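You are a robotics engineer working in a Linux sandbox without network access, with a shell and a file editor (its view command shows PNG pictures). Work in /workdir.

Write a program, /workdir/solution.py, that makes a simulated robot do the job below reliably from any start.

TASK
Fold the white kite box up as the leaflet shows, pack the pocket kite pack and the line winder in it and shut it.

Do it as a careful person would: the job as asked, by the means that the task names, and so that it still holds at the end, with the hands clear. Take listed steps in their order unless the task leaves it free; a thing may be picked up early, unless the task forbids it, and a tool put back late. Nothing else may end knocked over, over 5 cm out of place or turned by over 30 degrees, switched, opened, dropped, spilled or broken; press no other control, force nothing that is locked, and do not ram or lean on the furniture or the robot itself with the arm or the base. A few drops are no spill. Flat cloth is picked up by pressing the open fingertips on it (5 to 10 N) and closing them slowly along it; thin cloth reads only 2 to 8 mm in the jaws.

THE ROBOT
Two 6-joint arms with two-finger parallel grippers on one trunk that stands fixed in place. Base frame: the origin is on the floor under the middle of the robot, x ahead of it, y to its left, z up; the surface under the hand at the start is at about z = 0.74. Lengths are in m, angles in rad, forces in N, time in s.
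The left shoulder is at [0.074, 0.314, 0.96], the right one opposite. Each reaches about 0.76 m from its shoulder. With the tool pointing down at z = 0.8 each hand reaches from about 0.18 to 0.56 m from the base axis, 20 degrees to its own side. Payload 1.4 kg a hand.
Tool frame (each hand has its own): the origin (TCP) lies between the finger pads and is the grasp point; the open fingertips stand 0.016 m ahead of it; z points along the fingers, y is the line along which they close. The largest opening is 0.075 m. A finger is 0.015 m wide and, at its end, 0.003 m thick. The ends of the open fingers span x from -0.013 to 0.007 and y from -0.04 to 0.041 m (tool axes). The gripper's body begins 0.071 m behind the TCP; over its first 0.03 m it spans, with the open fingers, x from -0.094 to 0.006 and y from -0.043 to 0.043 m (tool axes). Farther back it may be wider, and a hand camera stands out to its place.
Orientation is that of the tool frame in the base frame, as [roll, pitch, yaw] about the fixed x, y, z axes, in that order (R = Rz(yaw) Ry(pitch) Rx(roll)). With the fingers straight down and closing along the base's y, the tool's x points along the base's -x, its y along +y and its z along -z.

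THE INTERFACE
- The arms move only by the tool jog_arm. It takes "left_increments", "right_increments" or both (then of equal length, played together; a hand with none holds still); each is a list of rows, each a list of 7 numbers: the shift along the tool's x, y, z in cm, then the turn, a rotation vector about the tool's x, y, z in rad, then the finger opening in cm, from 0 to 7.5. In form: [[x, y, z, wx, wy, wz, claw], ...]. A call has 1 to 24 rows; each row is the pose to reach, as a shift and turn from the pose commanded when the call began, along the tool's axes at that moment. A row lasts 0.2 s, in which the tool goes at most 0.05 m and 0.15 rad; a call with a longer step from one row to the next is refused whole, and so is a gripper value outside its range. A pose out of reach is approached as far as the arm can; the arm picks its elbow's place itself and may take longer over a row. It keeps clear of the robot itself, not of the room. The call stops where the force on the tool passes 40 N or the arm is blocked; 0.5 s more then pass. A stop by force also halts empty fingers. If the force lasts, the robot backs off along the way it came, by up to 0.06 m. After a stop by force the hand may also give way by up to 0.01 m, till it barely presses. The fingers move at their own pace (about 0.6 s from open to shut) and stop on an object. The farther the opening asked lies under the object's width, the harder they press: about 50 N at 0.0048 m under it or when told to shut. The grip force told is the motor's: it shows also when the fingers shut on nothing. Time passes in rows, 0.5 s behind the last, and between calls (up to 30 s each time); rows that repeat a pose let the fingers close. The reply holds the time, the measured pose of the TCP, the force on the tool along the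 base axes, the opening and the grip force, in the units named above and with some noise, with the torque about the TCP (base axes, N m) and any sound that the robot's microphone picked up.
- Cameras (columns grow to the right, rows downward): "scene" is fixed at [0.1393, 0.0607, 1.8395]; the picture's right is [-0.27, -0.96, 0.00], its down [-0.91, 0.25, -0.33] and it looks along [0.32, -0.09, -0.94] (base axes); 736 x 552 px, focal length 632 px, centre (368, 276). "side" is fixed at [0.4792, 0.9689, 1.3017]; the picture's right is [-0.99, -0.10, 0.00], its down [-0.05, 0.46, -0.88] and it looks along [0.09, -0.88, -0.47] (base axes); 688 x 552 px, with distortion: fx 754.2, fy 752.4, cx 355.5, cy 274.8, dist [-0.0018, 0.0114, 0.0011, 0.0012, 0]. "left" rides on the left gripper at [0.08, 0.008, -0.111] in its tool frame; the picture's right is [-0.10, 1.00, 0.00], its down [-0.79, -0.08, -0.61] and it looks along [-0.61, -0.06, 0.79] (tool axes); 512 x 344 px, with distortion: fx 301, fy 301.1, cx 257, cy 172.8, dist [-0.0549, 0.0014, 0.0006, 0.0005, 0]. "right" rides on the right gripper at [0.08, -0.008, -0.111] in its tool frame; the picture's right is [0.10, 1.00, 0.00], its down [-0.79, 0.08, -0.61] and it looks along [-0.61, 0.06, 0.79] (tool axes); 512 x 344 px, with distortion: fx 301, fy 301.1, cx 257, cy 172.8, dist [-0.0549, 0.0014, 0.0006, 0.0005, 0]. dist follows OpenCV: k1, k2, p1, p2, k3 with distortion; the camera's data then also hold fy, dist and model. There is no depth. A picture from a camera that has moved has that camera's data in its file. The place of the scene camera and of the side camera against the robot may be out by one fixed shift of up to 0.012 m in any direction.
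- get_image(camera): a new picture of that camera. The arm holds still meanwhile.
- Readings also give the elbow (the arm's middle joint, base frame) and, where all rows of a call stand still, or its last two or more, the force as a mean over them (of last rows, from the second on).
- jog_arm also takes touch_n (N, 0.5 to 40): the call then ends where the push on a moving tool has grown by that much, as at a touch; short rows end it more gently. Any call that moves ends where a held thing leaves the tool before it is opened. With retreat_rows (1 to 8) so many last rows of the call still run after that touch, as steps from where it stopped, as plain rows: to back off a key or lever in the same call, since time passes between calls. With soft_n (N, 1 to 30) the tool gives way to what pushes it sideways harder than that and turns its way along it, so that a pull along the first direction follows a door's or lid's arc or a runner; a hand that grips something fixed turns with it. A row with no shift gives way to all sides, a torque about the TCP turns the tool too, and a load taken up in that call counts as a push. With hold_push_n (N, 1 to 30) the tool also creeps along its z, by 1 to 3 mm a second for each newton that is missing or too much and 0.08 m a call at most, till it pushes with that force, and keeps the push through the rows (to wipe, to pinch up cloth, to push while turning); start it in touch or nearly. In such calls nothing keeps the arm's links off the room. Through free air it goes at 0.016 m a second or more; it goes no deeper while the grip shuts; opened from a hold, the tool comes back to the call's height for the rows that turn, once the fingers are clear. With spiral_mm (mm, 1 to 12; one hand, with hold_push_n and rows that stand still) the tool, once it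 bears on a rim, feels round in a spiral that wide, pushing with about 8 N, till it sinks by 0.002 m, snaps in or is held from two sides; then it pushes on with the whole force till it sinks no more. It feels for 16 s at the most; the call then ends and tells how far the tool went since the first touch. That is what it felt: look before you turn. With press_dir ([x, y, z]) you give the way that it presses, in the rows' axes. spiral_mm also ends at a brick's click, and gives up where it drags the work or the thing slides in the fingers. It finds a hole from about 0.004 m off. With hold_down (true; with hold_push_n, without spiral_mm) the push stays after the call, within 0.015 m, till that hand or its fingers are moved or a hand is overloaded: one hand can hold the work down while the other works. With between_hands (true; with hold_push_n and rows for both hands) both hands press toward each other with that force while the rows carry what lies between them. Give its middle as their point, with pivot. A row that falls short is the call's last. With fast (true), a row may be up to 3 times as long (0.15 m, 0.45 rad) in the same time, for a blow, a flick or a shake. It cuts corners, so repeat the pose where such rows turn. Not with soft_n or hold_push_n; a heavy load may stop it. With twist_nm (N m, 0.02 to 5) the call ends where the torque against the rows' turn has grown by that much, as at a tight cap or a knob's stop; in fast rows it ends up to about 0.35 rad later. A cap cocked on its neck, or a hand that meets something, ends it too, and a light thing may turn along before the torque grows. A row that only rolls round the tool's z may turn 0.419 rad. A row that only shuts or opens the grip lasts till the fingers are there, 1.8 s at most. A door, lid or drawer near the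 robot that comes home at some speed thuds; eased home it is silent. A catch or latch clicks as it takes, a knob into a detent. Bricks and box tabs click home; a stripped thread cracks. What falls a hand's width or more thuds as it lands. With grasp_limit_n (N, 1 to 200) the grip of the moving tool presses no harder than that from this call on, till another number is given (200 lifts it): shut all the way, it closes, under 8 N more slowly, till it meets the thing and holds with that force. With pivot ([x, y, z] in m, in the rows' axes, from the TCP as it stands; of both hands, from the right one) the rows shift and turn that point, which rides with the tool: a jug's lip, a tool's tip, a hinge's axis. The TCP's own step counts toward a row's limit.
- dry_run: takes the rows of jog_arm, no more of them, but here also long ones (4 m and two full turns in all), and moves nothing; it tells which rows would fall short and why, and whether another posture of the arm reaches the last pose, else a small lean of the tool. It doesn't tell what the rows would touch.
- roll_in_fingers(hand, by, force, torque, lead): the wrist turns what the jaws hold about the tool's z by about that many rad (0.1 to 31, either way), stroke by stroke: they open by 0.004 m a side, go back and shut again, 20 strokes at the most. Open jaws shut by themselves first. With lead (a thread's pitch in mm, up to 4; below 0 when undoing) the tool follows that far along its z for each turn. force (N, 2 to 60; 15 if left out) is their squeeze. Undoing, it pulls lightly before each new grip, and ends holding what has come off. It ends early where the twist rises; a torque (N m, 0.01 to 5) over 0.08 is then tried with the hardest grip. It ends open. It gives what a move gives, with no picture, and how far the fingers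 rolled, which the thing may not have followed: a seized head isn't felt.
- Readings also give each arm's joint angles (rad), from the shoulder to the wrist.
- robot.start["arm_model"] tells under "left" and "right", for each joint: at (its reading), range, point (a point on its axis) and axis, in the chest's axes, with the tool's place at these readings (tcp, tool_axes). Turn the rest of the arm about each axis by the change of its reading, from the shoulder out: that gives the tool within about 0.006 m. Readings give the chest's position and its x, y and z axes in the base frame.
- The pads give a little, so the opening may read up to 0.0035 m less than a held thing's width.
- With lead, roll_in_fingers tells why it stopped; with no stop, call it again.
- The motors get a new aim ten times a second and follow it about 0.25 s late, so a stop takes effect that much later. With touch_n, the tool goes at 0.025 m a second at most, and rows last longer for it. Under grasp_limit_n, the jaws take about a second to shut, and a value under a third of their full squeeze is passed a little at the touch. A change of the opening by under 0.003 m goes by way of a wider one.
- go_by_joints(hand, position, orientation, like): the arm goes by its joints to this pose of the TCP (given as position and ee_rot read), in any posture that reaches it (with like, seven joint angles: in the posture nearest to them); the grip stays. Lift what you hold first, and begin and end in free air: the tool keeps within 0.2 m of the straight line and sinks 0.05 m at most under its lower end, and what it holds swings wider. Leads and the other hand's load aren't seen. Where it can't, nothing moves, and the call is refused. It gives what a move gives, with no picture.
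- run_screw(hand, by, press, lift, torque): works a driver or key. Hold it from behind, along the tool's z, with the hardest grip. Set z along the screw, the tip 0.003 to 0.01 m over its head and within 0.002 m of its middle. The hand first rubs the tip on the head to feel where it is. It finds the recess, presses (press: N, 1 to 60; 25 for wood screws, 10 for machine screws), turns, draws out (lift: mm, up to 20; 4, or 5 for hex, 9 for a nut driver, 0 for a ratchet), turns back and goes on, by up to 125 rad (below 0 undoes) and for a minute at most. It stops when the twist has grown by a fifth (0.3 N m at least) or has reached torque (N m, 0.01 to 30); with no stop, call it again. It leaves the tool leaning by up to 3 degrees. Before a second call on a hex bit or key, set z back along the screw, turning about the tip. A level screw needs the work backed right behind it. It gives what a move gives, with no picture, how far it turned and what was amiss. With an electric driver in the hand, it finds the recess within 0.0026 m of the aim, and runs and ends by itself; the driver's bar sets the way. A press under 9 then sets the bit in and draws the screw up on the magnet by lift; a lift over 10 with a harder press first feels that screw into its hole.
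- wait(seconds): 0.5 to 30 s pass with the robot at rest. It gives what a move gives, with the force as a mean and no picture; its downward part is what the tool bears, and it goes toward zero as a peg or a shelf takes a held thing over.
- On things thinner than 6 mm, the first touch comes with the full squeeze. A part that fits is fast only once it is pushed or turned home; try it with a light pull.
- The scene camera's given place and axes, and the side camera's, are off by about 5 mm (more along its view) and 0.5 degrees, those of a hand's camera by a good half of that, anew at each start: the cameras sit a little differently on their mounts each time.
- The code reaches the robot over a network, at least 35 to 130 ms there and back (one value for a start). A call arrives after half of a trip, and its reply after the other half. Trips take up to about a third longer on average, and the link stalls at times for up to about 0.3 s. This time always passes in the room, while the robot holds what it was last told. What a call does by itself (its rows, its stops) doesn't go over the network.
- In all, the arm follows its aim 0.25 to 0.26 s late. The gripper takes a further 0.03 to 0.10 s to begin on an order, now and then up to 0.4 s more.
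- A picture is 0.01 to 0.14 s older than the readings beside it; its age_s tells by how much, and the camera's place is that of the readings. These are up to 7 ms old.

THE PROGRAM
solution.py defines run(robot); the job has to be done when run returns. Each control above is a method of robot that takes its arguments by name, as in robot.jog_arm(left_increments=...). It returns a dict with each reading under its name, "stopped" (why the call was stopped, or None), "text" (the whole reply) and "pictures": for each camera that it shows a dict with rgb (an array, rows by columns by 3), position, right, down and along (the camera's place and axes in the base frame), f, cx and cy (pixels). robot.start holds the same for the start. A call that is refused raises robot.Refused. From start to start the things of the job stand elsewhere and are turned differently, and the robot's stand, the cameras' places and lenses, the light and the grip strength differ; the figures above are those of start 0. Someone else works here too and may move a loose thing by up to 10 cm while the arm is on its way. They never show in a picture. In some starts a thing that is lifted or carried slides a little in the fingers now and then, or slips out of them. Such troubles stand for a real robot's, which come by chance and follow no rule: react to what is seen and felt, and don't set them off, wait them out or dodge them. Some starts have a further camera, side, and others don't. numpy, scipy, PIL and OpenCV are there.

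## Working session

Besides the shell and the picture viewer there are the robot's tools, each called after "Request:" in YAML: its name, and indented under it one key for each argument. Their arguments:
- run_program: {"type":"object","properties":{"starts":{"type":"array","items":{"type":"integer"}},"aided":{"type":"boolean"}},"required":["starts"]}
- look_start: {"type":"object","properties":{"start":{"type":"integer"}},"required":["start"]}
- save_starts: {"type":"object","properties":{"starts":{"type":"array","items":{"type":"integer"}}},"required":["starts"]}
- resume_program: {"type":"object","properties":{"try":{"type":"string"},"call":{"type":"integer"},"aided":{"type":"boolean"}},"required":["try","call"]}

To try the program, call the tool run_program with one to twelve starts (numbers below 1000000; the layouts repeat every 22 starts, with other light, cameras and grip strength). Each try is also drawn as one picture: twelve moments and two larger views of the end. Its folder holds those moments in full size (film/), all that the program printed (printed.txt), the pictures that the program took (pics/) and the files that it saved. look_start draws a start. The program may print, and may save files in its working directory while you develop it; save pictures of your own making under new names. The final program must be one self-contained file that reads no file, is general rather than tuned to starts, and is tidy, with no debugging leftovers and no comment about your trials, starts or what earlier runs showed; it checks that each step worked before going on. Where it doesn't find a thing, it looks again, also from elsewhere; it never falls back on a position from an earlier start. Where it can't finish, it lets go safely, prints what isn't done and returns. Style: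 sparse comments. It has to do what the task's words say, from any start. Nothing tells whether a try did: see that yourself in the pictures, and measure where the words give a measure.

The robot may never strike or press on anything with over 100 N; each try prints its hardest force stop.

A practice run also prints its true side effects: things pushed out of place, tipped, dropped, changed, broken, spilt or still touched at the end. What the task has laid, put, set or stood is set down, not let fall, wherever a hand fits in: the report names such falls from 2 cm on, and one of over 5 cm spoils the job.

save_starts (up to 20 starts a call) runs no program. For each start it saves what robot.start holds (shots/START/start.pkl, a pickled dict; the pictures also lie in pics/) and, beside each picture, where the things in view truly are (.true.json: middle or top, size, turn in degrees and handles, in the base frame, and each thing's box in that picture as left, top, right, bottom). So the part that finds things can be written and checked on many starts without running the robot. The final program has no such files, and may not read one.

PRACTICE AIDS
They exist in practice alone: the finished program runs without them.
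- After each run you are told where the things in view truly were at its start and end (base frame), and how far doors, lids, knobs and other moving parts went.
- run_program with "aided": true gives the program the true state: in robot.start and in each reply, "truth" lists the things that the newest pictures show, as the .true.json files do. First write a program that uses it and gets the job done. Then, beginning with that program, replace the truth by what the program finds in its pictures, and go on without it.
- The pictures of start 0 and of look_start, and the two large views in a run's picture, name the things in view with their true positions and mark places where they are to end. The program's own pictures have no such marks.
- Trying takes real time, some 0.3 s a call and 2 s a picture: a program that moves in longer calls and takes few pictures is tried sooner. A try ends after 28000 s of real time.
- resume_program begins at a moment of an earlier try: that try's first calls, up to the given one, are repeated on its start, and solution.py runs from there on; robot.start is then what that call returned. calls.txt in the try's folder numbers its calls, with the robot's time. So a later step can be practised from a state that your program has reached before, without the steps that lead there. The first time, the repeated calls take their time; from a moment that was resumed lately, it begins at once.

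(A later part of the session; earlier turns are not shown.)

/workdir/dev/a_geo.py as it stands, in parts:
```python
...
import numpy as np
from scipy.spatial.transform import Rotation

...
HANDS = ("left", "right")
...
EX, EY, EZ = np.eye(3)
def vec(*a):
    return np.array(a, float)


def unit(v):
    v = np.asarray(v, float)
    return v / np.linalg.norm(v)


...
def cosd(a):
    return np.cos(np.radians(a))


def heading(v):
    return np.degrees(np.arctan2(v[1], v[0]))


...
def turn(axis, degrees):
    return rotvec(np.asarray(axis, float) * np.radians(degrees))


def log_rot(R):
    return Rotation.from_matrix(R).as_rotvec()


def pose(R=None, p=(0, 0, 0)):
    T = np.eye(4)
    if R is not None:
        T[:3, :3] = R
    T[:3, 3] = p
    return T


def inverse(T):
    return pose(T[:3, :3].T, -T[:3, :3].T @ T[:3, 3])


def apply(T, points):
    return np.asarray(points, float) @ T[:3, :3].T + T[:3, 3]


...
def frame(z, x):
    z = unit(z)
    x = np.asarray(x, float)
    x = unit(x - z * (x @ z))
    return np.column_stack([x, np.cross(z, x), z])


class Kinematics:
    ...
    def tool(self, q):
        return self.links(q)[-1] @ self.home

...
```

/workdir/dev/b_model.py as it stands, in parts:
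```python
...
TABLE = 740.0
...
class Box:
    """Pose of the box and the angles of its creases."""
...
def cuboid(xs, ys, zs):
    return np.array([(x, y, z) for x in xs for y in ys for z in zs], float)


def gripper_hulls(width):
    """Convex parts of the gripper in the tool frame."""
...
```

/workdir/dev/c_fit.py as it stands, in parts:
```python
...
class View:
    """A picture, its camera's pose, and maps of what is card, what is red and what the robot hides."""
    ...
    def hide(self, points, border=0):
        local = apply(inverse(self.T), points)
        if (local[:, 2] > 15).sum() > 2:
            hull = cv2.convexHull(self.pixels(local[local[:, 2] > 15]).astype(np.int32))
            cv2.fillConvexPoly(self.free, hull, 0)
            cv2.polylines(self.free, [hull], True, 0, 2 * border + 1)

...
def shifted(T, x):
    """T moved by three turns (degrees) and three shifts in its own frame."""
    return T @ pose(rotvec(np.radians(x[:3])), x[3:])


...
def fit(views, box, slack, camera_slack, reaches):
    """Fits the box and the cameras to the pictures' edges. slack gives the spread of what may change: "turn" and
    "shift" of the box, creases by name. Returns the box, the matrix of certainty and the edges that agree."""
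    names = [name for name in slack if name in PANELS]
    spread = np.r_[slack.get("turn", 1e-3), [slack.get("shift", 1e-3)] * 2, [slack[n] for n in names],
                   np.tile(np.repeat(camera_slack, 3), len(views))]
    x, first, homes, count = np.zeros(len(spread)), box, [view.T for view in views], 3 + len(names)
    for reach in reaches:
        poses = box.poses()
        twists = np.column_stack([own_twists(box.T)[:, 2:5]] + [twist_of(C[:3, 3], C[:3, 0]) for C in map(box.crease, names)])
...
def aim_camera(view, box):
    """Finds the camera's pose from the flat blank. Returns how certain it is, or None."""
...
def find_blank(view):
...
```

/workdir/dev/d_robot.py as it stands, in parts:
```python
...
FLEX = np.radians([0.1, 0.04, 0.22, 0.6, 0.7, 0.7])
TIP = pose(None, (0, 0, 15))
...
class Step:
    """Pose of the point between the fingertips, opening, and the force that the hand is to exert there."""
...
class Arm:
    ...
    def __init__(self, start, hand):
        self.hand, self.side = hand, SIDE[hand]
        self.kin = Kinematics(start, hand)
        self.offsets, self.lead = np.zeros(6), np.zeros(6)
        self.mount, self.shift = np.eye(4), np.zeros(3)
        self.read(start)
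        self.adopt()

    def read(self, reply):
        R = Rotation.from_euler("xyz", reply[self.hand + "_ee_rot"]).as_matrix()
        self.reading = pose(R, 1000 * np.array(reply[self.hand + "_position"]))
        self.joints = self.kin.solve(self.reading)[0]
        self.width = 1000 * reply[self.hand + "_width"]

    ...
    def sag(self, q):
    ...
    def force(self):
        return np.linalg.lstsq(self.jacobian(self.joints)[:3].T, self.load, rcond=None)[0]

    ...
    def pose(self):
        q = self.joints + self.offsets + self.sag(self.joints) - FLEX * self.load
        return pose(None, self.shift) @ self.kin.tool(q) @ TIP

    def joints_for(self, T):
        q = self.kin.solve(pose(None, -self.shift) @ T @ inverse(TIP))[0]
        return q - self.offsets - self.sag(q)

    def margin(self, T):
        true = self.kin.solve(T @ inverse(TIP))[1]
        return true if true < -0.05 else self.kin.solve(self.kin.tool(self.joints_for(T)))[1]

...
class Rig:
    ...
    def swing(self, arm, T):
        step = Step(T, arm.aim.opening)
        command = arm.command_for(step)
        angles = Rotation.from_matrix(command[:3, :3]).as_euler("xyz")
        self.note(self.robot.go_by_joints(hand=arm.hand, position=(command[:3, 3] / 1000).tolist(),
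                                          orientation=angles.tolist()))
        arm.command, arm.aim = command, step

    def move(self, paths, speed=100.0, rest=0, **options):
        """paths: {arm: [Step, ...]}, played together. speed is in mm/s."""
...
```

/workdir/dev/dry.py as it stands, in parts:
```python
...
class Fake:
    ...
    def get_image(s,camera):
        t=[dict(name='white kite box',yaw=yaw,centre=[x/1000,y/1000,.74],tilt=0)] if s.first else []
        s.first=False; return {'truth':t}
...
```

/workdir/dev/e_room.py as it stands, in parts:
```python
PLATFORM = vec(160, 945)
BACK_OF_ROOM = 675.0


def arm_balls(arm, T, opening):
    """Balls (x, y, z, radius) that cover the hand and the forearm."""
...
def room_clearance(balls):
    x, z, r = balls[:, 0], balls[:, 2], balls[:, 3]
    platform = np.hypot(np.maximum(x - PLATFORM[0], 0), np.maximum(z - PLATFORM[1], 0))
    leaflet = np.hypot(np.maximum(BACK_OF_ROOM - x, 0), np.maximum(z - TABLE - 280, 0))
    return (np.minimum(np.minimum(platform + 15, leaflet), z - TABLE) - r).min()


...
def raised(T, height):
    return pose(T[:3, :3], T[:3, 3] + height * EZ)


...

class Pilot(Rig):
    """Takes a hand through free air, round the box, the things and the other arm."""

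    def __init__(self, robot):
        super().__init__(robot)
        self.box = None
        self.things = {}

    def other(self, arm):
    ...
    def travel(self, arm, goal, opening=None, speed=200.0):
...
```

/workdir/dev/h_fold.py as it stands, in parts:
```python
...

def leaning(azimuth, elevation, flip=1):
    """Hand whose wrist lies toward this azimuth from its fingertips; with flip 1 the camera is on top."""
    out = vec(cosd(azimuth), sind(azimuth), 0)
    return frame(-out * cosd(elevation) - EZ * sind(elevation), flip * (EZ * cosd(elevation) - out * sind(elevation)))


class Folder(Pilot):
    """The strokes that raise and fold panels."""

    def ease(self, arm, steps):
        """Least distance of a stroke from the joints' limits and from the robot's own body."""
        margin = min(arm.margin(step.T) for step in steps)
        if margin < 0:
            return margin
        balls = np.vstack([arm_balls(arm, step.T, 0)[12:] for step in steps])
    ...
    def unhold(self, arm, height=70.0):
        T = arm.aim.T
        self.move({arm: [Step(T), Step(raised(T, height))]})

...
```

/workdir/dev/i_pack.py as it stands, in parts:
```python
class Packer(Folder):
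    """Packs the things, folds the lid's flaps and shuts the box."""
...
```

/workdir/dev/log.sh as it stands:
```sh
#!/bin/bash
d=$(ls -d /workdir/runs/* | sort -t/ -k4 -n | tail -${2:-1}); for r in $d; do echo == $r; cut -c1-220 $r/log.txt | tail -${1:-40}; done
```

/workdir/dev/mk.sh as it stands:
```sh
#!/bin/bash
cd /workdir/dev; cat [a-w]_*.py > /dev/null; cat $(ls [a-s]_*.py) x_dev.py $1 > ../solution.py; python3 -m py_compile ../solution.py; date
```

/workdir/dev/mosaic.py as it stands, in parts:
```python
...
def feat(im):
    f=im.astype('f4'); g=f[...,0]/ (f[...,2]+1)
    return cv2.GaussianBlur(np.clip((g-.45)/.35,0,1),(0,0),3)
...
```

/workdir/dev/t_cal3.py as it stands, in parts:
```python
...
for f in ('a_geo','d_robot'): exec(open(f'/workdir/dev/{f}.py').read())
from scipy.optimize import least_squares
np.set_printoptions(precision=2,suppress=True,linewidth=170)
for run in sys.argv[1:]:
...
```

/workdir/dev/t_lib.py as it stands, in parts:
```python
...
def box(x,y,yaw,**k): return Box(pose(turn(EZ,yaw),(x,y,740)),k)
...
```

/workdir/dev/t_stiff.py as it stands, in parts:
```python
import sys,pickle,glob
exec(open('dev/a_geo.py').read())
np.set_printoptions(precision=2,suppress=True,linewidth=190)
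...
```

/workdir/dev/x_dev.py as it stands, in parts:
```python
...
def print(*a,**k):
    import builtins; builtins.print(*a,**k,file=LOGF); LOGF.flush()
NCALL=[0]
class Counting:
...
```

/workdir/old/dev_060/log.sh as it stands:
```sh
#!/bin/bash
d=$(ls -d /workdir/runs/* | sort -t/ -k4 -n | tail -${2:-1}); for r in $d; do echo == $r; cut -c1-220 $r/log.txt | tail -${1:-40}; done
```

```bash
cd /workdir; python3 - <<'EOF'
p='dev/a_geo.py'; s=open(p).read()
s=s.replace("from scipy.spatial.transform import Rotation","from scipy.optimize import least_squares\nfrom scipy.spatial.transform import Rotation")
open(p,'w').write(s)
p='dev/d_robot.py'; s=open(p).read()
s=s.replace('''        self.mount, self.shift = np.eye(4), np.zeros(3)
        self.read(start)
''','''        self.shift = np.zeros(3)
        self.read(start)
''')
s=s.replace('''        q = self.joints + self.offsets + self.sag(self.joints) - FLEX * self.load
        return pose(None, self.shift) @ self.kin.tool(q) @ TIP
''','''        return self.pose_at(self.joints)

    def pose_at(self, q):
        return pose(None, self.shift) @ self.kin.tool(q + self.offsets + self.sag(q) - FLEX * self.load) @ TIP
''')
open(p,'w').write(s)
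EOF
cat > dev/f_sight.py <<'EOF'


class Camera:
    """Where a camera is said to be (on its tool or in the room), and how far it truly is from there."""

    def __init__(self, data, arm):
        self.arm, self.error = arm, np.zeros(6)
        self.given = View(data).T if arm is None else inverse(arm.reading) @ View(data).T
        self.spread = np.repeat((0.5, 8) if arm is None else (0.3, 3.5), 3)

    @property
    def mount(self):
        return shifted(self.given, self.error)


class Watcher(Pilot):
    """Calibrates arms and cameras on the flat blank and keeps track of the box and the things."""

    def __init__(self, robot):
        super().__init__(robot)
        self.cameras = {name: Camera(data, self.arms.get(name)) for name, data in robot.start["pictures"].items()}
        self.sightings, self.places = [], []

    def shoot(self, name):
        camera, view = self.cameras[name], View(self.robot.get_image(camera=name)["pictures"][name])
        if camera.arm is None:
            view.joints, view.T = None, camera.mount
        else:
            view.joints = camera.arm.kin.solve(view.T @ inverse(camera.given))[0]
            view.T = camera.arm.pose_at(view.joints) @ inverse(TIP) @ camera.mount
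        for arm in self.arms.values():
            for hull in gripper_hulls(arm.width):
                view.hide(apply(arm.pose @ inverse(TIP), hull), 6)
            if arm is not camera.arm:
                for *middle, radius in arm_balls(arm, arm.pose, arm.width)[18:]:
                    view.hide(middle + 1.1 * radius * BALL)
        return view

    def clear_view(self):
        for arm in self.arms.values():
            self.travel(arm, pose(frame(-EZ, -EX), (230, 560 * arm.side, TABLE + 230)), 0)

    def facing(self, arm, target, azimuth, elevation, roll, distance, above=12.0):
        """Hand pose from which the hand's camera sees the target over the fingers."""
        R = leaning(azimuth, elevation) @ turn(EZ, roll)
        return pose(R @ turn(EX, -above), target - distance * R[:, 2]) @ inverse(self.cameras[arm.hand].mount) @ TIP

    def spread_poses(self, arm, count):
        """Poses that show the blank and differ widely in their joint angles, in a handy order."""
        target = apply(self.box.T, (0, 50, 0))
        poses = [self.facing(arm, target, *c) for c in product(range(0, 360, 30), (48, 65, 85), range(0, 360, 40), (250, 330))]
        poses = [T for T in poses if arm.margin(T) > 0.2 and room_clearance(arm_balls(arm, T, 0)) > 55]
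        joints = np.array([arm.joints_for(T) for T in poses])
        scaled = (joints - joints.mean(0)) / joints.std(0)
        chosen = [np.linalg.norm(scaled, axis=1).argmax()]
        while len(chosen) < count:
            chosen.append(np.linalg.norm(scaled[:, None] - scaled[chosen], axis=2).min(1).argmax())
        now = arm.joints
        while chosen:
            nearest = min(chosen, key=lambda i: np.abs(joints[i] - now).max())
            chosen.remove(nearest)
            now = joints[nearest]
            yield poses[nearest]

    def sight(self, name):
        """Notes where a camera is as seen from the flat blank."""
        view = self.shoot(name)
        certainty = aim_camera(view, self.box)
        if certainty is not None:
            noise = np.diag(np.repeat((0.01, 0.1) if view.joints is None else (0.07, 0.35), 3) ** 2)
            weight = np.linalg.cholesky(np.linalg.inv(np.linalg.inv(certainty) + noise)).T
            self.sightings.append((name, view.joints, len(self.places) - 1, inverse(self.box.T) @ view.T, weight))
        return certainty is not None

    def calibrate(self, count):
        """Looks at the blank from many poses, then solves for the joints' and the cameras' errors."""
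        self.places.append(self.box.T)
        for name, camera in self.cameras.items():
            if camera.arm is None:
                self.sight(name)
        for arm in self.arms.values():
            home = arm.aim.T
            for T in self.spread_poses(arm, count):
                self.travel(arm, T, 0)
                self.sight(arm.hand)
            self.travel(arm, home)
        self.solve()

    def solve(self):
        arms, cameras = list(self.arms.values()), list(self.cameras.values())
        spread = np.concatenate([np.full(12, 2.5)] + [c.spread for c in cameras] + [(3, 30, 30)] * len(self.places))
        sagged = [q if q is None else q + self.arms[name].sag(q) for name, q, *_ in self.sightings]

        def take(x):
            for holder, part in zip(arms + cameras, x[:12 + 6 * len(cameras)].reshape(-1, 6)):
                setattr(holder, *(("offsets", np.radians(part)) if holder in arms else ("error", part.copy())))
            return [shifted(T, np.r_[0, 0, d, 0]) for T, d in zip(self.places, x[12 + 6 * len(cameras):].reshape(-1, 3))]

        def misses(x):
            places, out = take(x), [x / spread]
            for (name, _, place, seen, weight), q in zip(self.sightings, sagged):
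                camera = self.cameras[name]
                T = camera.mount if q is None else camera.arm.kin.tool(q + camera.arm.offsets) @ camera.mount
                E = inverse(places[place] @ seen) @ T
                out.append(weight @ np.r_[np.degrees(log_rot(E[:3, :3])), E[:3, 3]])
            return np.concatenate(out)

        self.result = least_squares(misses, np.zeros(len(spread)), loss="soft_l1", f_scale=2, x_scale=spread, ftol=1e-4)
        self.box.T = take(self.result.x)[-1]
        for arm in arms:
            arm.aim = Step(arm.pose, arm.aim.opening)
EOF
python3 - <<'EOF'
import re
p='/workdir/dev/h_fold.py'; s=open(p).read()
i=s.index("def leaning("); j=s.index("class Folder")
lean=s[i:j]; s=s[:i]+s[j:]; s=s.replace("class Folder(Pilot)","class Folder(Watcher)"); open(p,'w').write(s)
p='/workdir/dev/e_room.py'; s=open(p).read()
s=s.replace("class Pilot(Rig):",lean+"class Pilot(Rig):")
s=s.replace("BACK_OF_ROOM = 675.0\n","BACK_OF_ROOM = 675.0\nBALL = np.array([unit(v) for v in product((-1, 0, 1), repeat=3) if any(v)])\n")
open(p,'w').write(s)
p='/workdir/dev/a_geo.py'; s=open(p).read()
s=s.replace("    return Rotation.from_matrix(R).as_rotvec()","    return cv2.Rodrigues(np.ascontiguousarray(R))[0][:, 0] if np.trace(R) < 2.99 else vec(R[2, 1] - R[1, 2], R[0, 2] - R[2, 0], R[1, 0] - R[0, 1]) / 2")
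open(p,'w').write(s)
EOF
cat > dev/e2.py <<'EOF'
def tbox(tr):
    for x in tr or []:
        if x['name']=='white kite box': return pose(turn(EZ,x['yaw']),(x['centre'][0]*1000,x['centre'][1]*1000,740))
def run(robot):
    import time
    st=robot.start; robot=Counting(robot); job=Packer(robot); L,R=job.arms.values(); TB=tbox(st['truth'])
    for a in (L,R): job.swing(a,raised(a.pose,2))
    job.clear_view(); v=job.shoot('scene'); job.box=find_blank(v)
    job.box=fit([v],job.box,{'turn':5,'shift':20},(.01,.1),(8,5,3))[0]
    t=time.process_time(); job.calibrate(12); print('cpu',time.process_time()-t,NCALL[0],len(job.sightings),'cost',job.result.cost)
    print('box err',(inverse(TB)@job.box.T)[:2,3],heading((inverse(TB)@job.box.T)[:2,0]))
    for a in (L,R): print(a.hand,np.degrees(a.offsets),job.cameras[a.hand].error)
    touches=[]
    for a in (L,R):
        for az,el,flip in ((90*a.side,88,1),(90*a.side,45,1),(90*a.side,55,-1),(180-30*a.side,50,1)):
            p=apply(job.box.T,(0,0,3+7.5*cosd(el))); T=pose(leaning(az,el,flip),p)
            if a.margin(T)<.1: T=T@pose(turn(EZ,90*a.side))
            if a.margin(T)<.1: T=T@pose(turn(EZ,180))
            if a.margin(T)<.1: continue
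            job.travel(a,raised(T,40),0); job.move({a:[Step(raised(T,8))]})
            out=[]
            for f in (4,14):
                job.move({a:[Step(T,0,-f*EZ)]},25,rest=2)
                low=apply(a.pose,cuboid((-7,8),(-3,3),(0,)))[:,2].min()-743
                n=len(job.sightings); ok=job.sight(a.hand); touches.append((a.hand,a.joints,a.load,a.force,job.sightings.pop() if ok else None))
                out+=[round(low,1),round(a.force[2],1)]
                if ok:
                    Tc=job.box.T@touches[-1][4][3]@inverse(job.cameras[a.hand].mount)@TIP; out+=[Tc[:3,3]-a.pose[:3,3]]
            print(a.hand,az,el,flip,*out)
            job.unhold(a)
        job.travel(a,pose(frame(-EZ,-EX),(230,560*a.side,TABLE+230)),0)
    pickle.dump((st,job.sightings,job.places,touches),open('data.pkl','wb'))
EOF
dev/mk.sh e2.py
```

```text
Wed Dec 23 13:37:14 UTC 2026
```

Request:
run_program:
  starts: [11,17,3,16]
  aided: true

```text
start 11: the program ran to its end; ended at 217 s after 117 calls; force stops 0; side effects: none; picture: runs/061_start11/film.png
truly, at the start (base frame, m): white kite box middle [0.427, 0.127, 0.741], turned -88.0 degrees; pocket kite pack middle [0.482, 0.465, 0.749], turned -140.0 degrees; white kite box inside top [0.431, 0.127, 0.743], turned -88.0 degrees; line winder middle [0.51, -0.203, 0.748], turned 90.0 degrees; white kite box left inner wall middle [0.419, 0.315, 0.741], turned to 0.0 degrees (shut 90.0, open 0.0); white kite box left wall top middle [0.421, 0.282, 0.741], turned to 0.0 degrees (shut 90.0, open 0.0); white kite box left front ear middle [0.338, 0.238, 0.741], turned to -0.0 degrees (shut 90.0, open 0.0); white kite box left outer wall middle [0.422, 0.25, 0.741], turned to -0.0 degrees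 (shut 90.0, open 0.0); white kite box right inner wall middle [0.435, -0.061, 0.741], turned to 0.0 degrees (shut 90.0, open 0.0)
truly, at the end (base frame, m): white kite box middle [0.43, 0.127, 0.742], turned -88.0 degrees; pocket kite pack middle [0.482, 0.465, 0.749], turned -140.0 degrees; white kite box inside top [0.434, 0.127, 0.743], turned -88.0 degrees; line winder middle [0.51, -0.203, 0.748], turned 90.0 degrees; white kite box left inner wall middle [0.423, 0.315, 0.742], turned to -0.0 degrees (shut 90.0, open 0.0); white kite box left wall top middle [0.424, 0.282, 0.742], turned to 0.3 degrees (shut 90.0, open 0.0); white kite box left front ear middle [0.341, 0.238, 0.742], turned to 0.0 degrees (shut 90.0, open 0.0); white kite box left outer wall middle [0.426, 0.249, 0.742], turned to 0.1 degrees (shut 90.0, open 0.0)
truly, parts that move: white kite box left inner wall turns from 90 (shut) to 0 (open) degrees: 0 at the start, 0 to 0 on the way, -0 at the end; white kite box left wall top turns from 90 (shut) to 0 (open) degrees: 0 at the start, 0 to 0.3 on the way, 0.3 at the end; white kite box left front ear turns from 90 (shut) to 0 (open) degrees: -0 at the start, -0 to -0 on the way, 0 at the end; white kite box left outer wall turns from 90 (shut) to 0 (open) degrees: -0 at the start, -0 to 0.1 on the way, 0.1 at the end; white kite box right inner wall turns from 90 (shut) to 0 (open) degrees: 0 at the start, 0 to 0 on the way, -0 at the end; white kite box left back ear turns from 90 (shut) to 0 (open) degrees: 0 at the start, 0 to 0.1 on the way, 0.1 at the end; white kite box left lid wing turns from 90 (shut) to 0 (open) degrees: 0 at the start, 0 to 0.1 on the way, 0.1 at the end; white kite box back wall turns from 90 (shut) to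 0 (open) degrees: -0 at the start, -0 to -0 on the way, -0 at the end

start 17: the program ran to its end; ended at 213 s after 115 calls; force stops 0; side effects: none; picture: runs/061_start17/film.png
truly, at the start (base frame, m): white kite box middle [0.438, 0.038, 0.741], turned -101.0 degrees; pocket kite pack middle [0.354, 0.299, 0.749], turned -7.0 degrees; white kite box inside top [0.442, 0.037, 0.743], turned -101.0 degrees; line winder middle [0.361, -0.249, 0.748], turned 6.0 degrees; white kite box left front ear middle [0.377, 0.166, 0.741], turned to -0.0 degrees (shut 90.0, open 0.0); white kite box front wall middle [0.354, 0.054, 0.741], turned to 0.0 degrees (shut 90.0, open 0.0); white kite box right front ear middle [0.333, -0.059, 0.741], turned to -0.0 degrees (shut 90.0, open 0.0); white kite box left outer wall middle [0.461, 0.158, 0.741], turned to -0.0 degrees (shut 90.0, open 0.0); white kite box right wall top middle [0.408, -0.115, 0.741], turned to 0.0 degrees (shut 90.0, open 0.0); white kite box right outer wall middle [0.415, -0.083, 0.741], turned to -0.0 degrees (shut 90.0, open 0.0); white kite box right inner wall middle [0.402, -0.147, 0.741], turned to 0.0 degrees (shut 90.0, open 0.0); white kite box left wall top middle [0.467, 0.191, 0.741], turned to 0.0 degrees (shut 90.0, open 0.0); white kite box left inner wall middle [0.474, 0.222, 0.741], turned to 0.0 degrees (shut 90.0, open 0.0); white kite box left back ear middle [0.543, 0.134, 0.741], turned to 0.0 degrees (shut 90.0, open 0.0); white kite box right back ear middle [0.499, -0.091, 0.741], turned to 0.0 degrees (shut 90.0, open 0.0); white kite box back wall middle [0.523, 0.021, 0.741], turned to -0.0 degrees (shut 90.0, open 0.0)
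truly, at the end (base frame, m): white kite box middle [0.444, 0.036, 0.741], turned -101.0 degrees; pocket kite pack middle [0.354, 0.299, 0.749], turned -7.0 degrees; white kite box inside top [0.448, 0.035, 0.743], turned -101.0 degrees; line winder middle [0.361, -0.249, 0.748], turned 6.0 degrees
truly, parts that move: white kite box left front ear turns from 90 (shut) to 0 (open) degrees: -0 at the start, -0 to -0 on the way, 0 at the end; white kite box front wall turns from 90 (shut) to 0 (open) degrees: 0 at the start, 0 to 0 on the way, 0 at the end; white kite box right front ear turns from 90 (shut) to 0 (open) degrees: -0 at the start, -0 to -0 on the way, 0 at the end; white kite box left outer wall turns from 90 (shut) to 0 (open) degrees: -0 at the start, -0 to -0 on the way, 0 at the end; white kite box right wall top turns from 90 (shut) to 0 (open) degrees: 0 at the start, 0 to 0 on the way, -0 at the end; white kite box right outer wall turns from 90 (shut) to 0 (open) degrees: -0 at the start, -0 to -0 on the way, 0 at the end; white kite box right inner wall turns from 90 (shut) to 0 (open) degrees: 0 at the start, 0 to 0 on the way, -0 at the end; white kite box left wall top turns from 90 (shut) to 0 (open) degrees: 0 at the start, 0 to 0.4 on the way, 0.4 at the end

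start 3: the program ran to its end; ended at 213 s after 117 calls; force stops 0; side effects: none; picture: runs/061_start3/film.png
truly, at the start (base frame, m): white kite box middle [0.471, -0.064, 0.741], turned -148.0 degrees; pocket kite pack middle [0.539, 0.297, 0.749], turned -88.0 degrees; white kite box inside top [0.473, -0.068, 0.743], turned -148.0 degrees; line winder middle [0.6, -0.403, 0.748], turned -120.0 degrees; white kite box right lid wing middle [0.476, -0.265, 0.741], turned to 0.0 degrees (shut 90.0, open 0.0); white kite box right inner wall middle [0.312, -0.165, 0.741], turned to 0.0 degrees (shut 90.0, open 0.0); white kite box right back ear middle [0.42, -0.197, 0.741], turned to 0.0 degrees (shut 90.0, open 0.0); white kite box right wall top middle [0.34, -0.148, 0.741], turned to 0.0 degrees (shut 90.0, open 0.0)
truly, at the end (base frame, m): white kite box middle [0.473, -0.064, 0.742], turned -148.0 degrees; pocket kite pack middle [0.539, 0.297, 0.749], turned -88.0 degrees; white kite box inside top [0.475, -0.068, 0.743], turned -148.0 degrees; line winder middle [0.6, -0.403, 0.748], turned -120.0 degrees; white kite box right lid wing middle [0.477, -0.264, 0.742], turned to 0.2 degrees (shut 90.0, open 0.0)
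truly, parts that move: white kite box right lid wing turns from 90 (shut) to 0 (open) degrees: 0 at the start, 0 to 0.2 on the way, 0.2 at the end; white kite box right inner wall turns from 90 (shut) to 0 (open) degrees: 0 at the start, 0 to 0 on the way, -0 at the end; white kite box right back ear turns from 90 (shut) to 0 (open) degrees: 0 at the start, 0 to 0.2 on the way, 0.2 at the end; white kite box right wall top turns from 90 (shut) to 0 (open) degrees: 0 at the start, 0 to 0 on the way, -0 at the end; white kite box front wall turns from 90 (shut) to 0 (open) degrees: 0 at the start, 0 to 0 on the way, 0 at the end; white kite box left front ear turns from 90 (shut) to 0 (open) degrees: -0 at the start, -0 to -0 on the way, 0 at the end; white kite box left outer wall turns from 90 (shut) to 0 (open) degrees: -0 at the start, -0 to -0 on the way, 0 at the end; white kite box left wall top turns from 90 (shut) to 0 (open) degrees: 0 at the start, 0 to 0 on the way, -0 at the end

start 16: the program ran to its end; ended at 149 s after 92 calls; force stops 0; side effects: none; picture: runs/061_start16/film.png
truly, at the start (base frame, m): white kite box middle [0.547, 0.225, 0.741], turned 39.0 degrees; pocket kite pack middle [0.468, 0.566, 0.749], turned -91.0 degrees; white kite box inside top [0.545, 0.228, 0.743], turned 39.0 degrees; line winder middle [0.476, -0.037, 0.748], turned 26.0 degrees; white kite box tuck flap middle [0.39, 0.421, 0.741], turned to -0.0 degrees (shut 90.0, open 0.0); white kite box lid middle [0.44, 0.358, 0.741], turned to -0.0 degrees (shut 90.0, open 0.0); white kite box left lid wing middle [0.359, 0.294, 0.741], turned to 0.0 degrees (shut 90.0, open 0.0); white kite box right lid wing middle [0.521, 0.424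, 0.741], turned to 0.0 degrees (shut 90.0, open 0.0); white kite box back wall middle [0.493, 0.292, 0.741], turned to -0.0 degrees (shut 90.0, open 0.0); white kite box left back ear middle [0.404, 0.219, 0.741], turned to 0.0 degrees (shut 90.0, open 0.0); white kite box right back ear middle [0.584, 0.363, 0.741], turned to 0.0 degrees (shut 90.0, open 0.0); white kite box left outer wall middle [0.451, 0.148, 0.741], turned to -0.0 degrees (shut 90.0, open 0.0); white kite box left wall top middle [0.425, 0.128, 0.741], turned to 0.0 degrees (shut 90.0, open 0.0); white kite box left inner wall middle [0.4, 0.107, 0.741], turned to 0.0 degrees (shut 90.0, open 0.0); white kite box right outer wall middle [0.643, 0.302, 0.741], turned to -0.0 degrees (shut 90.0, open 0.0); white kite box right wall top middle [0.669, 0.323, 0.741], turned to 0.0 degrees (shut 90.0, open 0.0)
truly, at the end (base frame, m): white kite box middle [0.546, 0.224, 0.742], turned 39.0 degrees; pocket kite pack middle [0.468, 0.566, 0.749], turned -91.0 degrees; white kite box inside top [0.544, 0.227, 0.743], turned 39.0 degrees; line winder middle [0.476, -0.037, 0.748], turned 26.0 degrees; white kite box tuck flap middle [0.389, 0.42, 0.742], turned to -0.0 degrees (shut 90.0, open 0.0); white kite box lid middle [0.439, 0.357, 0.742], turned to -0.0 degrees (shut 90.0, open 0.0); white kite box left lid wing middle [0.358, 0.292, 0.742], turned to 0.0 degrees (shut 90.0, open 0.0); white kite box right lid wing middle [0.519, 0.423, 0.742], turned to 0.1 degrees (shut 90.0, open 0.0); white kite box back wall middle [0.492, 0.291, 0.742], turned to 0.0 degrees (shut 90.0, open 0.0); white kite box left back ear middle [0.404, 0.218, 0.742], turned to 0.0 degrees (shut 90.0, open 0.0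)
truly, parts that move: white kite box tuck flap turns from 90 (shut) to 0 (open) degrees: -0 at the start, -0 to -0 on the way, -0 at the end; white kite box lid turns from 90 (shut) to 0 (open) degrees: -0 at the start, -0 to 0.1 on the way, -0 at the end; white kite box left lid wing turns from 90 (shut) to 0 (open) degrees: 0 at the start, 0 to 0 on the way, 0 at the end; white kite box right lid wing turns from 90 (shut) to 0 (open) degrees: 0 at the start, 0 to 0.1 on the way, 0.1 at the end; white kite box back wall turns from 90 (shut) to 0 (open) degrees: -0 at the start, -0 to -0 on the way, 0 at the end; white kite box left back ear turns from 90 (shut) to 0 (open) degrees: 0 at the start, 0 to 0 on the way, 0 at the end; white kite box right back ear turns from 90 (shut) to 0 (open) degrees: 0 at the start, 0 to 0.1 on the way, 0.1 at the end; white kite box left outer wall turns from 90 (shut) to 0 (open) degrees: -0 at the start, -0 to -0 on the way, 0 at the end
```

```bash
cd /workdir; dev/log.sh 30 4
```

```text
== /workdir/runs/061_start11
cpu 13.28295455 62 26 cost 144.971748733116
box err [ 5.5 -3.7] 0.31117389619475394
left [-1.1 -1.1  0.  -0.2 -3.   2.2] [ 0.2 -0.  -0.  -1.2 -2.4  7.4]
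right [ 0.  -0.7 -0.8  0.9  1.6 -4.8] [ 0.1 -0.2 -0.2 -1.5 -0.8  7.2]
left 90 88 1 2.4 -6.4 4.3 -16.2
left 90 45 1 15.2 -13.0 13.7 -22.4
left 90 55 -1 1.6 -6.0 [-0.5  2.3 -0.2] 3.5 -15.9 [-4.6  4.3 -2.4]
left 150 50 1 2.1 -7.6 [-4.5  6.5 -1.7] 5.3 -15.8 [-8.8 10.4 -5.1]
right -90 45 1 2.1 -5.1 [-1.8 -4.1  0.2] 5.4 -13.9 [-4.5 -7.6 -2.9]
right -90 55 -1 3.8 -5.6 [-1.  -5.6  0.7] 6.6 -15.9 [-3.9 -9.6 -2.4]
  NOTE 113 ['stopped in row 6 (right hand): the arm was blocked; the commanded pose is now the measured one']
right 210 50 1 4.4 -6.8 [ -2.5 -10.   -1.6] 3.6 0.0 [-1.9 -8.9 -0.8]
== /workdir/runs/061_start16
cpu 13.199984339 60 26 cost 162.27901552316828
box err [11.3 23.5] 2.6270811267847978
left [-2.4 -1.3  0.5  0.1  1.  -2.1] [ 0.1 -0.2 -0.1  2.  -1.5  6.7]
right [ 2.4 -0.4 -1.5 -4.4 -1.3 -2.4] [ 0.4  0.1  0.   2.3  0.6 -2.7]
left 90 88 1 0.9 -4.5 2.4 -14.3
left 90 45 1 13.2 -8.7 9.0 -16.8
left 90 55 -1 0.5 -3.0 [-2.9  2.7 -0.4] 0.8 -15.3 [-4.9  2.3 -0.8]
left 150 50 1 -0.1 -6.3 3.2 -14.9
== /workdir/runs/061_start17
cpu 12.531869722 61 26 cost 128.98710526080663
box err [ 4.5 -0.6] -0.3044878154302293
left [ 0.4 -1.  -0.3 -0.7  0.1  0.2] [-0.  -0.3 -0.2  1.  -3.1 -1.3]
right [-0.2 -1.2 -0.1  0.5  1.5  0.9] [ 0.2 -0.1 -0.   0.5  2.7 -2.3]
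left 90 88 1 2.9 -5.2 [0.5 0.7 0.8] 4.4 -15.2 [-1.4  2.2 -0.8]
left 90 45 1 16.1 -12.6 14.9 -22.0
left 90 55 -1 2.3 -5.7 [-2.5  5.8 -0. ] 4.2 -16.9 [-5.7  8.1 -2.3]
left 150 50 1 2.7 -7.1 [-1.9 13.8 -2. ] 6.8 -17.2 [-5.7 16.6 -5.9]
right -90 45 1 2.2 -5.3 [-4.7 -0.8 -1.2] 5.3 -14.5 [-8.  -3.8 -4.6]
right -90 55 -1 2.8 -6.5 [-0.5 -3.6 -0.8] 5.4 -16.8 [-3.8 -7.3 -3.6]
  NOTE 112 ['stopped in row 6 (right hand): the arm was blocked; the commanded pose is now the measured one']
right 210 50 1 3.3 -7.3 [-18.1 -10.3   5.3] 5.5 0.0 [-18.1  -9.9   5.6]
== /workdir/runs/061_start3
cpu 12.52127194 63 26 cost 154.6051675405328
box err [ 5.9 -0. ] -0.4155000149240662
left [ 1.  -0.7 -0.6  0.3  2.4  3.4] [ 0.2  0.2  0.2 -1.3 -2.8  4. ]
right [-1.5 -0.8 -0.5  1.8 -1.4  2.3] [-0.   0.2  0.1  2.4 -2.4  5.6]
left 90 45 1 1.0 -4.6 [9.1 7.7 2. ] 5.2 -13.7 [ 5.5 11.1 -2.5]
left 90 55 -1 2.3 -5.6 6.0 -15.1
  NOTE 83 ['stopped in row 6 (left hand): the arm was blocked; the commanded pose is now the measured one']
left 150 50 1 2.6 -6.7 [-0.9  2.  -0.3] 2.8 0.0 [-1.   1.8  0.5]
right -90 88 1 4.8 -3.9 [-2.2  0.1 -1.2] 6.7 -13.4 [-5.5 -2.2 -3.4]
right -90 45 1 16.9 -9.0 [-3.6  0.   0.7] 13.5 -18.2
right -90 55 -1 4.0 -3.0 [-2.  -5.7 -2.5] 5.3 -13.5 [-3.6 -8.7 -3.7]
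right 210 50 1 3.5 -4.3 [-6.4 -1.7 -2.2] 7.6 -12.6 [-11.1  -6.6  -6.6]
```

```bash
cd /workdir; cat > dev/t_cal4.py <<'EOF'
exec(open('/workdir/dev/t_lib.py').read())
def load(run):
    st,sight,places,touches=pickle.load(open(f'/workdir/runs/{run}/data.pkl','rb'))
    class R_: start=st
    job=Watcher(R_()); job.sightings=sight; job.places=places; job.box=Box(places[-1])
    x=[x for x in st['truth'] if x['name']=='white kite box'][0]
    return job,pose(turn(EZ,x['yaw']),(x['centre'][0]*1000,x['centre'][1]*1000,740)),touches
if __name__=='__main__':
  X=[];Y=[]
  for n in (11,17,3,16):
    job,TB,touches=load(f'061_start{n}'); job.solve()
    for a,b in zip(touches[::2],touches[1::2]):
        if a[4] is None or b[4] is None or abs(b[3][2])<5: continue
        arm=job.arms[a[0]]; d=[]
        for t in (a,b):
            q=arm.kin.solve(job.box.T@t[4][3]@inverse(job.cameras[t[0]].mount))[0]; d.append(np.degrees(q-t[4][1]-arm.offsets-arm.sag(t[4][1])))
        X.append(b[2]-a[2]); Y.append(d[1]-d[0]); print(n,a[0],'dload',X[-1],'dq',Y[-1])
  X=np.array(X);Y=np.array(Y); print('flex deg/Nm',-(X*Y).sum(0)/(X*X).sum(0))
EOF
python3 dev/t_cal4.py
```

```text
11 left dload [0.   3.85 2.73 0.27 0.55 0.  ] dq [-0.09 -0.22  0.07 -0.25 -0.3   0.1 ]
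11 left dload [ 0.    3.47  2.77  1.7   0.6  -0.3 ] dq [-0.3  -0.25  0.08 -0.69 -0.12 -0.16]
11 right dload [ 0.    4.93  3.78  0.86  1.25 -0.3 ] dq [-0.05 -0.42 -0.   -0.08 -0.44  0.17]
11 right dload [0.   5.58 3.09 1.03 0.52 0.  ] dq [-0.06 -0.33 -0.06 -0.24 -0.29 -0.06]
17 left dload [ 0.    4.43  2.43 -0.34  0.3   0.  ] dq [-0.   -0.22  0.05 -0.01 -0.19  0.03]
17 left dload [0.   4.76 2.15 0.66 0.61 0.  ] dq [-0.01 -0.16 -0.01 -0.25 -0.31  0.04]
17 left dload [ 0.    4.12  2.2   2.15  0.37 -0.28] dq [ 0.07 -0.19 -0.14 -0.5   0.08  0.39]
17 right dload [-0.    4.47  3.21  0.45  1.33 -0.33] dq [-0.03 -0.17 -0.13 -0.05 -0.56  0.08]
17 right dload [0.   5.04 2.88 0.89 0.59 0.  ] dq [-0.05 -0.22 -0.09 -0.16 -0.25 -0.07]
3 left dload [ 0.    4.9   3.69  0.51  1.33 -0.32] dq [ 0.02 -0.4   0.39 -0.55 -0.43  0.3 ]
3 right dload [0.   4.41 3.1  0.16 0.46 0.  ] dq [ 0.02 -0.29 -0.02 -0.14  0.01 -0.03]
3 right dload [-0.09  4.75  2.43  0.63  0.58  0.  ] dq [-0.14 -0.22 -0.3   0.02 -0.09 -0.16]
3 right dload [ 0.    4.29  3.5   1.79  0.47 -0.34] dq [-0.13 -0.36 -0.01 -0.57  0.15 -0.12]
16 left dload [0.   5.6  0.83 0.2  0.73 0.  ] dq [ 0.05 -0.34  0.16 -0.03 -0.34  0.02]
flex deg/Nm [-1.65  0.06 -0.    0.29  0.34  0.33]
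```

```bash
cd /workdir; cat > dev/t_cal5.py <<'EOF'
exec(open('/workdir/dev/t_cal4.py').read().split("if __name__")[0])
import os
from scipy.sparse import lil_matrix
sets=[]
for n in (11,17):
    f=f'/workdir/runs/010_start{n}/sight.pkl'; st,data=pickle.load(open(f'/workdir/runs/010_start{n}/data.pkl','rb'))
    class R_: start=st
    job=Watcher(R_()); x=[x for x in st['truth'] if x['name']=='white kite box'][0]; TB=pose(turn(EZ,x['yaw']),(x['centre'][0]*1000,x['centre'][1]*1000,740)); job.box=Box(TB); job.places=[TB]
    if not os.path.exists(f):
        for h,r,p in data:
            job.arms[h].read(r); job.arms[h].command=job.arms[h].reading; R_.get_image=lambda s,camera:{'pictures':{camera:p}}
            job.sight(h)
        pickle.dump(job.sightings,open(f,'wb'))
    job.sightings=pickle.load(open(f,'rb')); sets.append((n,job,TB))
for n in (11,17,3,16):
    job,TB,_=load(f'061_start{n}')
    if n in (11,17): [s for s in sets if s[0]==n][0][1].sightings+=job.sightings
    else: sets.append((n,job,TB))
def torques(kin,q):
    links=kin.links(q); masses=((1,1.47,(kin.points[1]+kin.points[2])/2),(2,0.98,(kin.points[2]+kin.points[3])/2),(3,.47,kin.wrist-vec(20,0,20)),(4,.4,kin.wrist),(5,.7,apply(kin.home,(-40,0,-90))),(5,.7,apply(kin.home,(0,0,-90))))
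    out=np.zeros((6,6))
    for k,(i,m,c) in enumerate(masses):
        for j in range(1,i+1):
            mo=m*(apply(links[i],c)-apply(links[j],kin.points[j])); ax=links[j][:3,:3]@kin.axes[j]; out[k,j]=.00981*(ax[1]*mo[0]-ax[0]*mo[1])
    return out
# linearised problem: joint-space twists in the camera frame
rows=[]
for si,(n,job,TB) in enumerate(sets):
    job.places=[TB]; job.box=Box(TB); job.solve(); print(n,len(job.sightings),'cost',round(job.result.cost),'box',job.result.x[-3:])
    for name,q,_,seen,W in job.sightings:
        if q is None: continue
        arm=job.arms[name]; cam=job.cameras[name]; qq=q+arm.offsets
        def E(dq=np.zeros(6),dm=np.zeros(6),db=np.zeros(3)):
            e=inverse(shifted(TB,np.r_[0,0,db,0])@seen)@arm.kin.tool(qq+np.radians(dq))@shifted(cam.given,cam.error+dm); return np.r_[np.degrees(log_rot(e[:3,:3])),e[:3,3]]
        e0=E(); I=np.eye(6)*.01
        rows.append(dict(s=si,h=HANDS.index(name),W=W,e=e0,Jq=np.array([(E(dq=d)-e0)*100 for d in I]).T,Jm=np.array([(E(dm=d)-e0)*100 for d in I]).T,Jb=np.array([(E(db=d[:3])-e0)*100 for d in I[:3]]).T,tau=torques(arm.kin,q),q=q,off=np.degrees(arm.offsets),m=cam.error,side=arm.side,G=arm.kin.tool(qq)@cam.given))
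pickle.dump(rows,open('/tmp/rows.pkl','wb'))
EOF
python3 dev/t_cal5.py
cat > dev/t_cal6.py <<'EOF'
import pickle,numpy as np
np.set_printoptions(precision=2,suppress=True,linewidth=170)
rows=pickle.load(open('/tmp/rows.pkl','rb')); S=4
def solve(feat,own=None,label='',show=False):
    nf=feat(rows[0]).shape[1]; no=own(rows[0]).shape[1] if own else 0; per=12+no; N=nf+S*(2*per+3); A=[];b=[]
    for r in rows:
        J=np.zeros((6,N)); J[:,:nf]=r['Jq']@feat(r); o=nf+r['s']*(2*per+3); k=o+r['h']*per
        J[:,k:k+6]=r['Jq']; J[:,k+6:k+12]=r['Jm']; J[:,o+2*per:o+2*per+3]=r['Jb']
        if no: J[:,k+12:k+per]=r['Jq']@own(r)
        A.append(r['W']@J); b.append(-r['W']@(r['e']-r['Jq']@r['off']-r['Jm']@r['m']))
    A=np.vstack(A); b=np.concatenate(b); sp=np.r_[[3]*nf,np.tile(np.r_[np.tile(np.r_[[2.5]*6,[.3]*3,[3.5]*3,[1]*no],2),.3,.3,.3],S)]; w=np.ones(len(b))
    for _ in range(8):
        x=np.linalg.solve(A.T@(w[:,None]*A)+np.diag(sp**-2.),A.T@(w*b)); e=A@x-b; w=1/np.sqrt(1+(e/2)**2)
    print(label,'cost',round((4*(np.sqrt(1+(e/2)**2)-1)).sum()+.5*((x/sp)**2).sum()),x[:nf])
    if show:
        for s in range(S):
            o=nf+s*(2*per+3)
            for h in (0,1): print('   ',x[o+h*per:o+h*per+per])
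            print('    box',x[o+2*per:o+2*per+3])
    return x,e
T=lambda r:r['tau'][:5].sum(0)
solve(lambda r:np.zeros((6,1)),label='none')
solve(lambda r:np.diag(T(r))[:,1:],label='flex')
solve(lambda r:np.diag(np.tanh(T(r)/.05))[:,1:],label='lash')
solve(lambda r:np.c_[np.diag(T(r))[:,1:],np.diag(np.tanh(T(r)/.05))[:,1:]],label='flex+lash')
solve(lambda r:np.c_[np.diag(T(r))[:,1:],np.diag(r['tau'][5]-r['tau'][4])[:,3:]],label='flex+com')
solve(lambda r:np.c_[np.diag(T(r))[:,1:],np.diag(r['q'])],label='flex+gain')
solve(lambda r:np.diag(T(r))[:,1:],lambda r:np.diag(r['q']-[0,.5,1.3,.6,1.57,0]),label='flex+own gain',show=True)
solve(lambda r:np.diag(T(r))[:,1:],lambda r:.3*np.diag(T(r))[:,1:],label='flex+own flex',show=True)
solve(lambda r:np.diag(T(r))[:,1:],lambda r:.5*np.c_[np.diag(np.sin(r['q'])),np.diag(np.cos(r['q']))],label='flex+own sin')
EOF
python3 dev/t_cal6.py
```

```text
11 64 cost 452 box [ 0.35  4.26 -4.29]
17 65 cost 389 box [-0.29  4.37 -2.21]
3 26 cost 155 box [-0.42  5.92 -0.01]
16 26 cost 162 box [ 2.63 11.26 23.47]
none cost 1795 [0.]
flex cost 1410 [ 0.05  0.05  0.77  0.24 -1.07]
lash cost 1553 [-0.    0.32  0.29  0.03  0.07]
flex+lash cost 1376 [ 0.05  0.03  0.67 -0.33 -0.27 -0.66  0.18  0.09  0.16 -0.04]
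flex+com cost 1396 [ 0.05  0.03  0.79  0.32  0.01  0.81  0.98 -0.38]
flex+gain cost 1286 [ 0.13 -0.02  0.72  3.06 -3.09 -0.43 -0.8  -0.13 -0.03  1.24  0.03]
flex+own gain cost 1119 [ 0.12 -0.01  0.68  2.82 -5.23]
    [-1.51 -1.48  0.95  0.06 -2.89  1.99  0.07  0.04  0.03 -1.72 -2.13  6.04 -0.25 -0.68 -0.43 -0.44  1.   -0.02]
    [ 0.85  0.2  -1.65  1.3   1.69 -4.73  0.09 -0.16 -0.18 -1.28  1.05  4.35 -0.7  -0.49  0.3   0.15  1.32 -0.02]
    box [ 0.64  1.   -1.67]
    [ 0.19 -1.44  0.94 -0.84  0.26  0.21 -0.12 -0.18 -0.15 -0.03 -2.   -3.63 -0.25 -0.7  -0.32 -0.15  1.04 -0.04]
    [ 0.61 -0.63 -0.41  0.85  1.61  0.72  0.09 -0.    0.    0.37  3.91 -4.71 -0.76 -0.89 -0.19 -0.18  1.1   0.05]
    box [ 0.03  0.71 -0.55]
    [ 0.73 -1.04  0.18  0.39  2.31  3.24  0.23  0.32  0.22 -1.63 -1.91  3.06 -0.41 -0.68 -0.31 -0.19  0.91  0.03]
    [-1.23 -0.33 -1.17  2.3  -1.34  2.21 -0.07  0.13  0.07  3.3  -2.78  5.66 -0.36 -0.72  0.32  0.44  1.26  0.04]
    box [-0.11  0.69 -0.29]
    [ 0.54 -0.79 -1.17  1.12  1.07 -1.85 -0.13 -0.29 -0.24  2.81 -4.11  9.33 -0.25 -0.18  0.94  0.81  1.36  0.03]
    [  3.72  -0.54   1.42  -6.2   -0.35  -1.64   0.35   0.34   0.21   0.69   9.66 -13.89  -2.95  -1.87  -1.53  -0.38  -0.47   0.03]
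    box [0.08 0.2  0.55]
flex+own flex cost 1309 [ 0.04  0.09  0.6   0.2  -1.05]
    [-1.57 -1.41  0.43 -0.02 -2.9   2.01  0.06  0.07  0.06 -1.87 -2.61  6.72  0.17 -0.05  0.98  1.1   0.09]
    [ 0.32  0.77 -1.42  1.26  1.69 -4.71  0.13 -0.16 -0.18 -1.39 -0.08  6.14 -0.09 -0.23  0.92 -0.73 -0.04]
    box [ 0.64  1.17 -2.12]
    [ 0.11 -1.32  0.36 -0.74  0.25  0.23 -0.11 -0.16 -0.13 -0.11 -2.51 -2.66  0.13  0.01  0.38  0.58  0.  ]
    [ 0.09 -0.52 -0.26  0.78  1.59  0.77  0.17 -0.01  0.    0.32  2.75 -2.91  0.02 -0.23  1.13  0.71 -0.01]
    box [ 0.01  1.13 -0.91]
    [ 0.45 -0.73  0.63  0.52  2.31  3.13  0.23  0.35  0.25 -1.79 -2.92  4.57  0.02 -0.43 -0.61  1.16 -0.06]
    [-1.38  0.36 -0.74  2.26 -1.34  2.26 -0.08  0.17  0.11  3.2  -3.69  6.88 -0.18 -0.2  -0.51 -0.41 -0.12]
    box [-0.2   0.9  -0.32]
    [ 0.49 -0.3   0.05  0.77  1.05 -1.79 -0.17 -0.31 -0.27  3.31 -4.68  9.61 -0.12 -0.37 -0.07 -1.79 -0.02]
    [  1.09  -1.42  -0.58  -5.4   -0.66  -1.67   0.16   0.4    0.26   0.99   5.39 -11.81   0.05   1.51  -2.21  -0.62   0.12]
    box [0.18 0.15 0.8 ]
flex+own sin cost 1102 [ 0.11 -0.01  0.67  0.76 -4.91]
```

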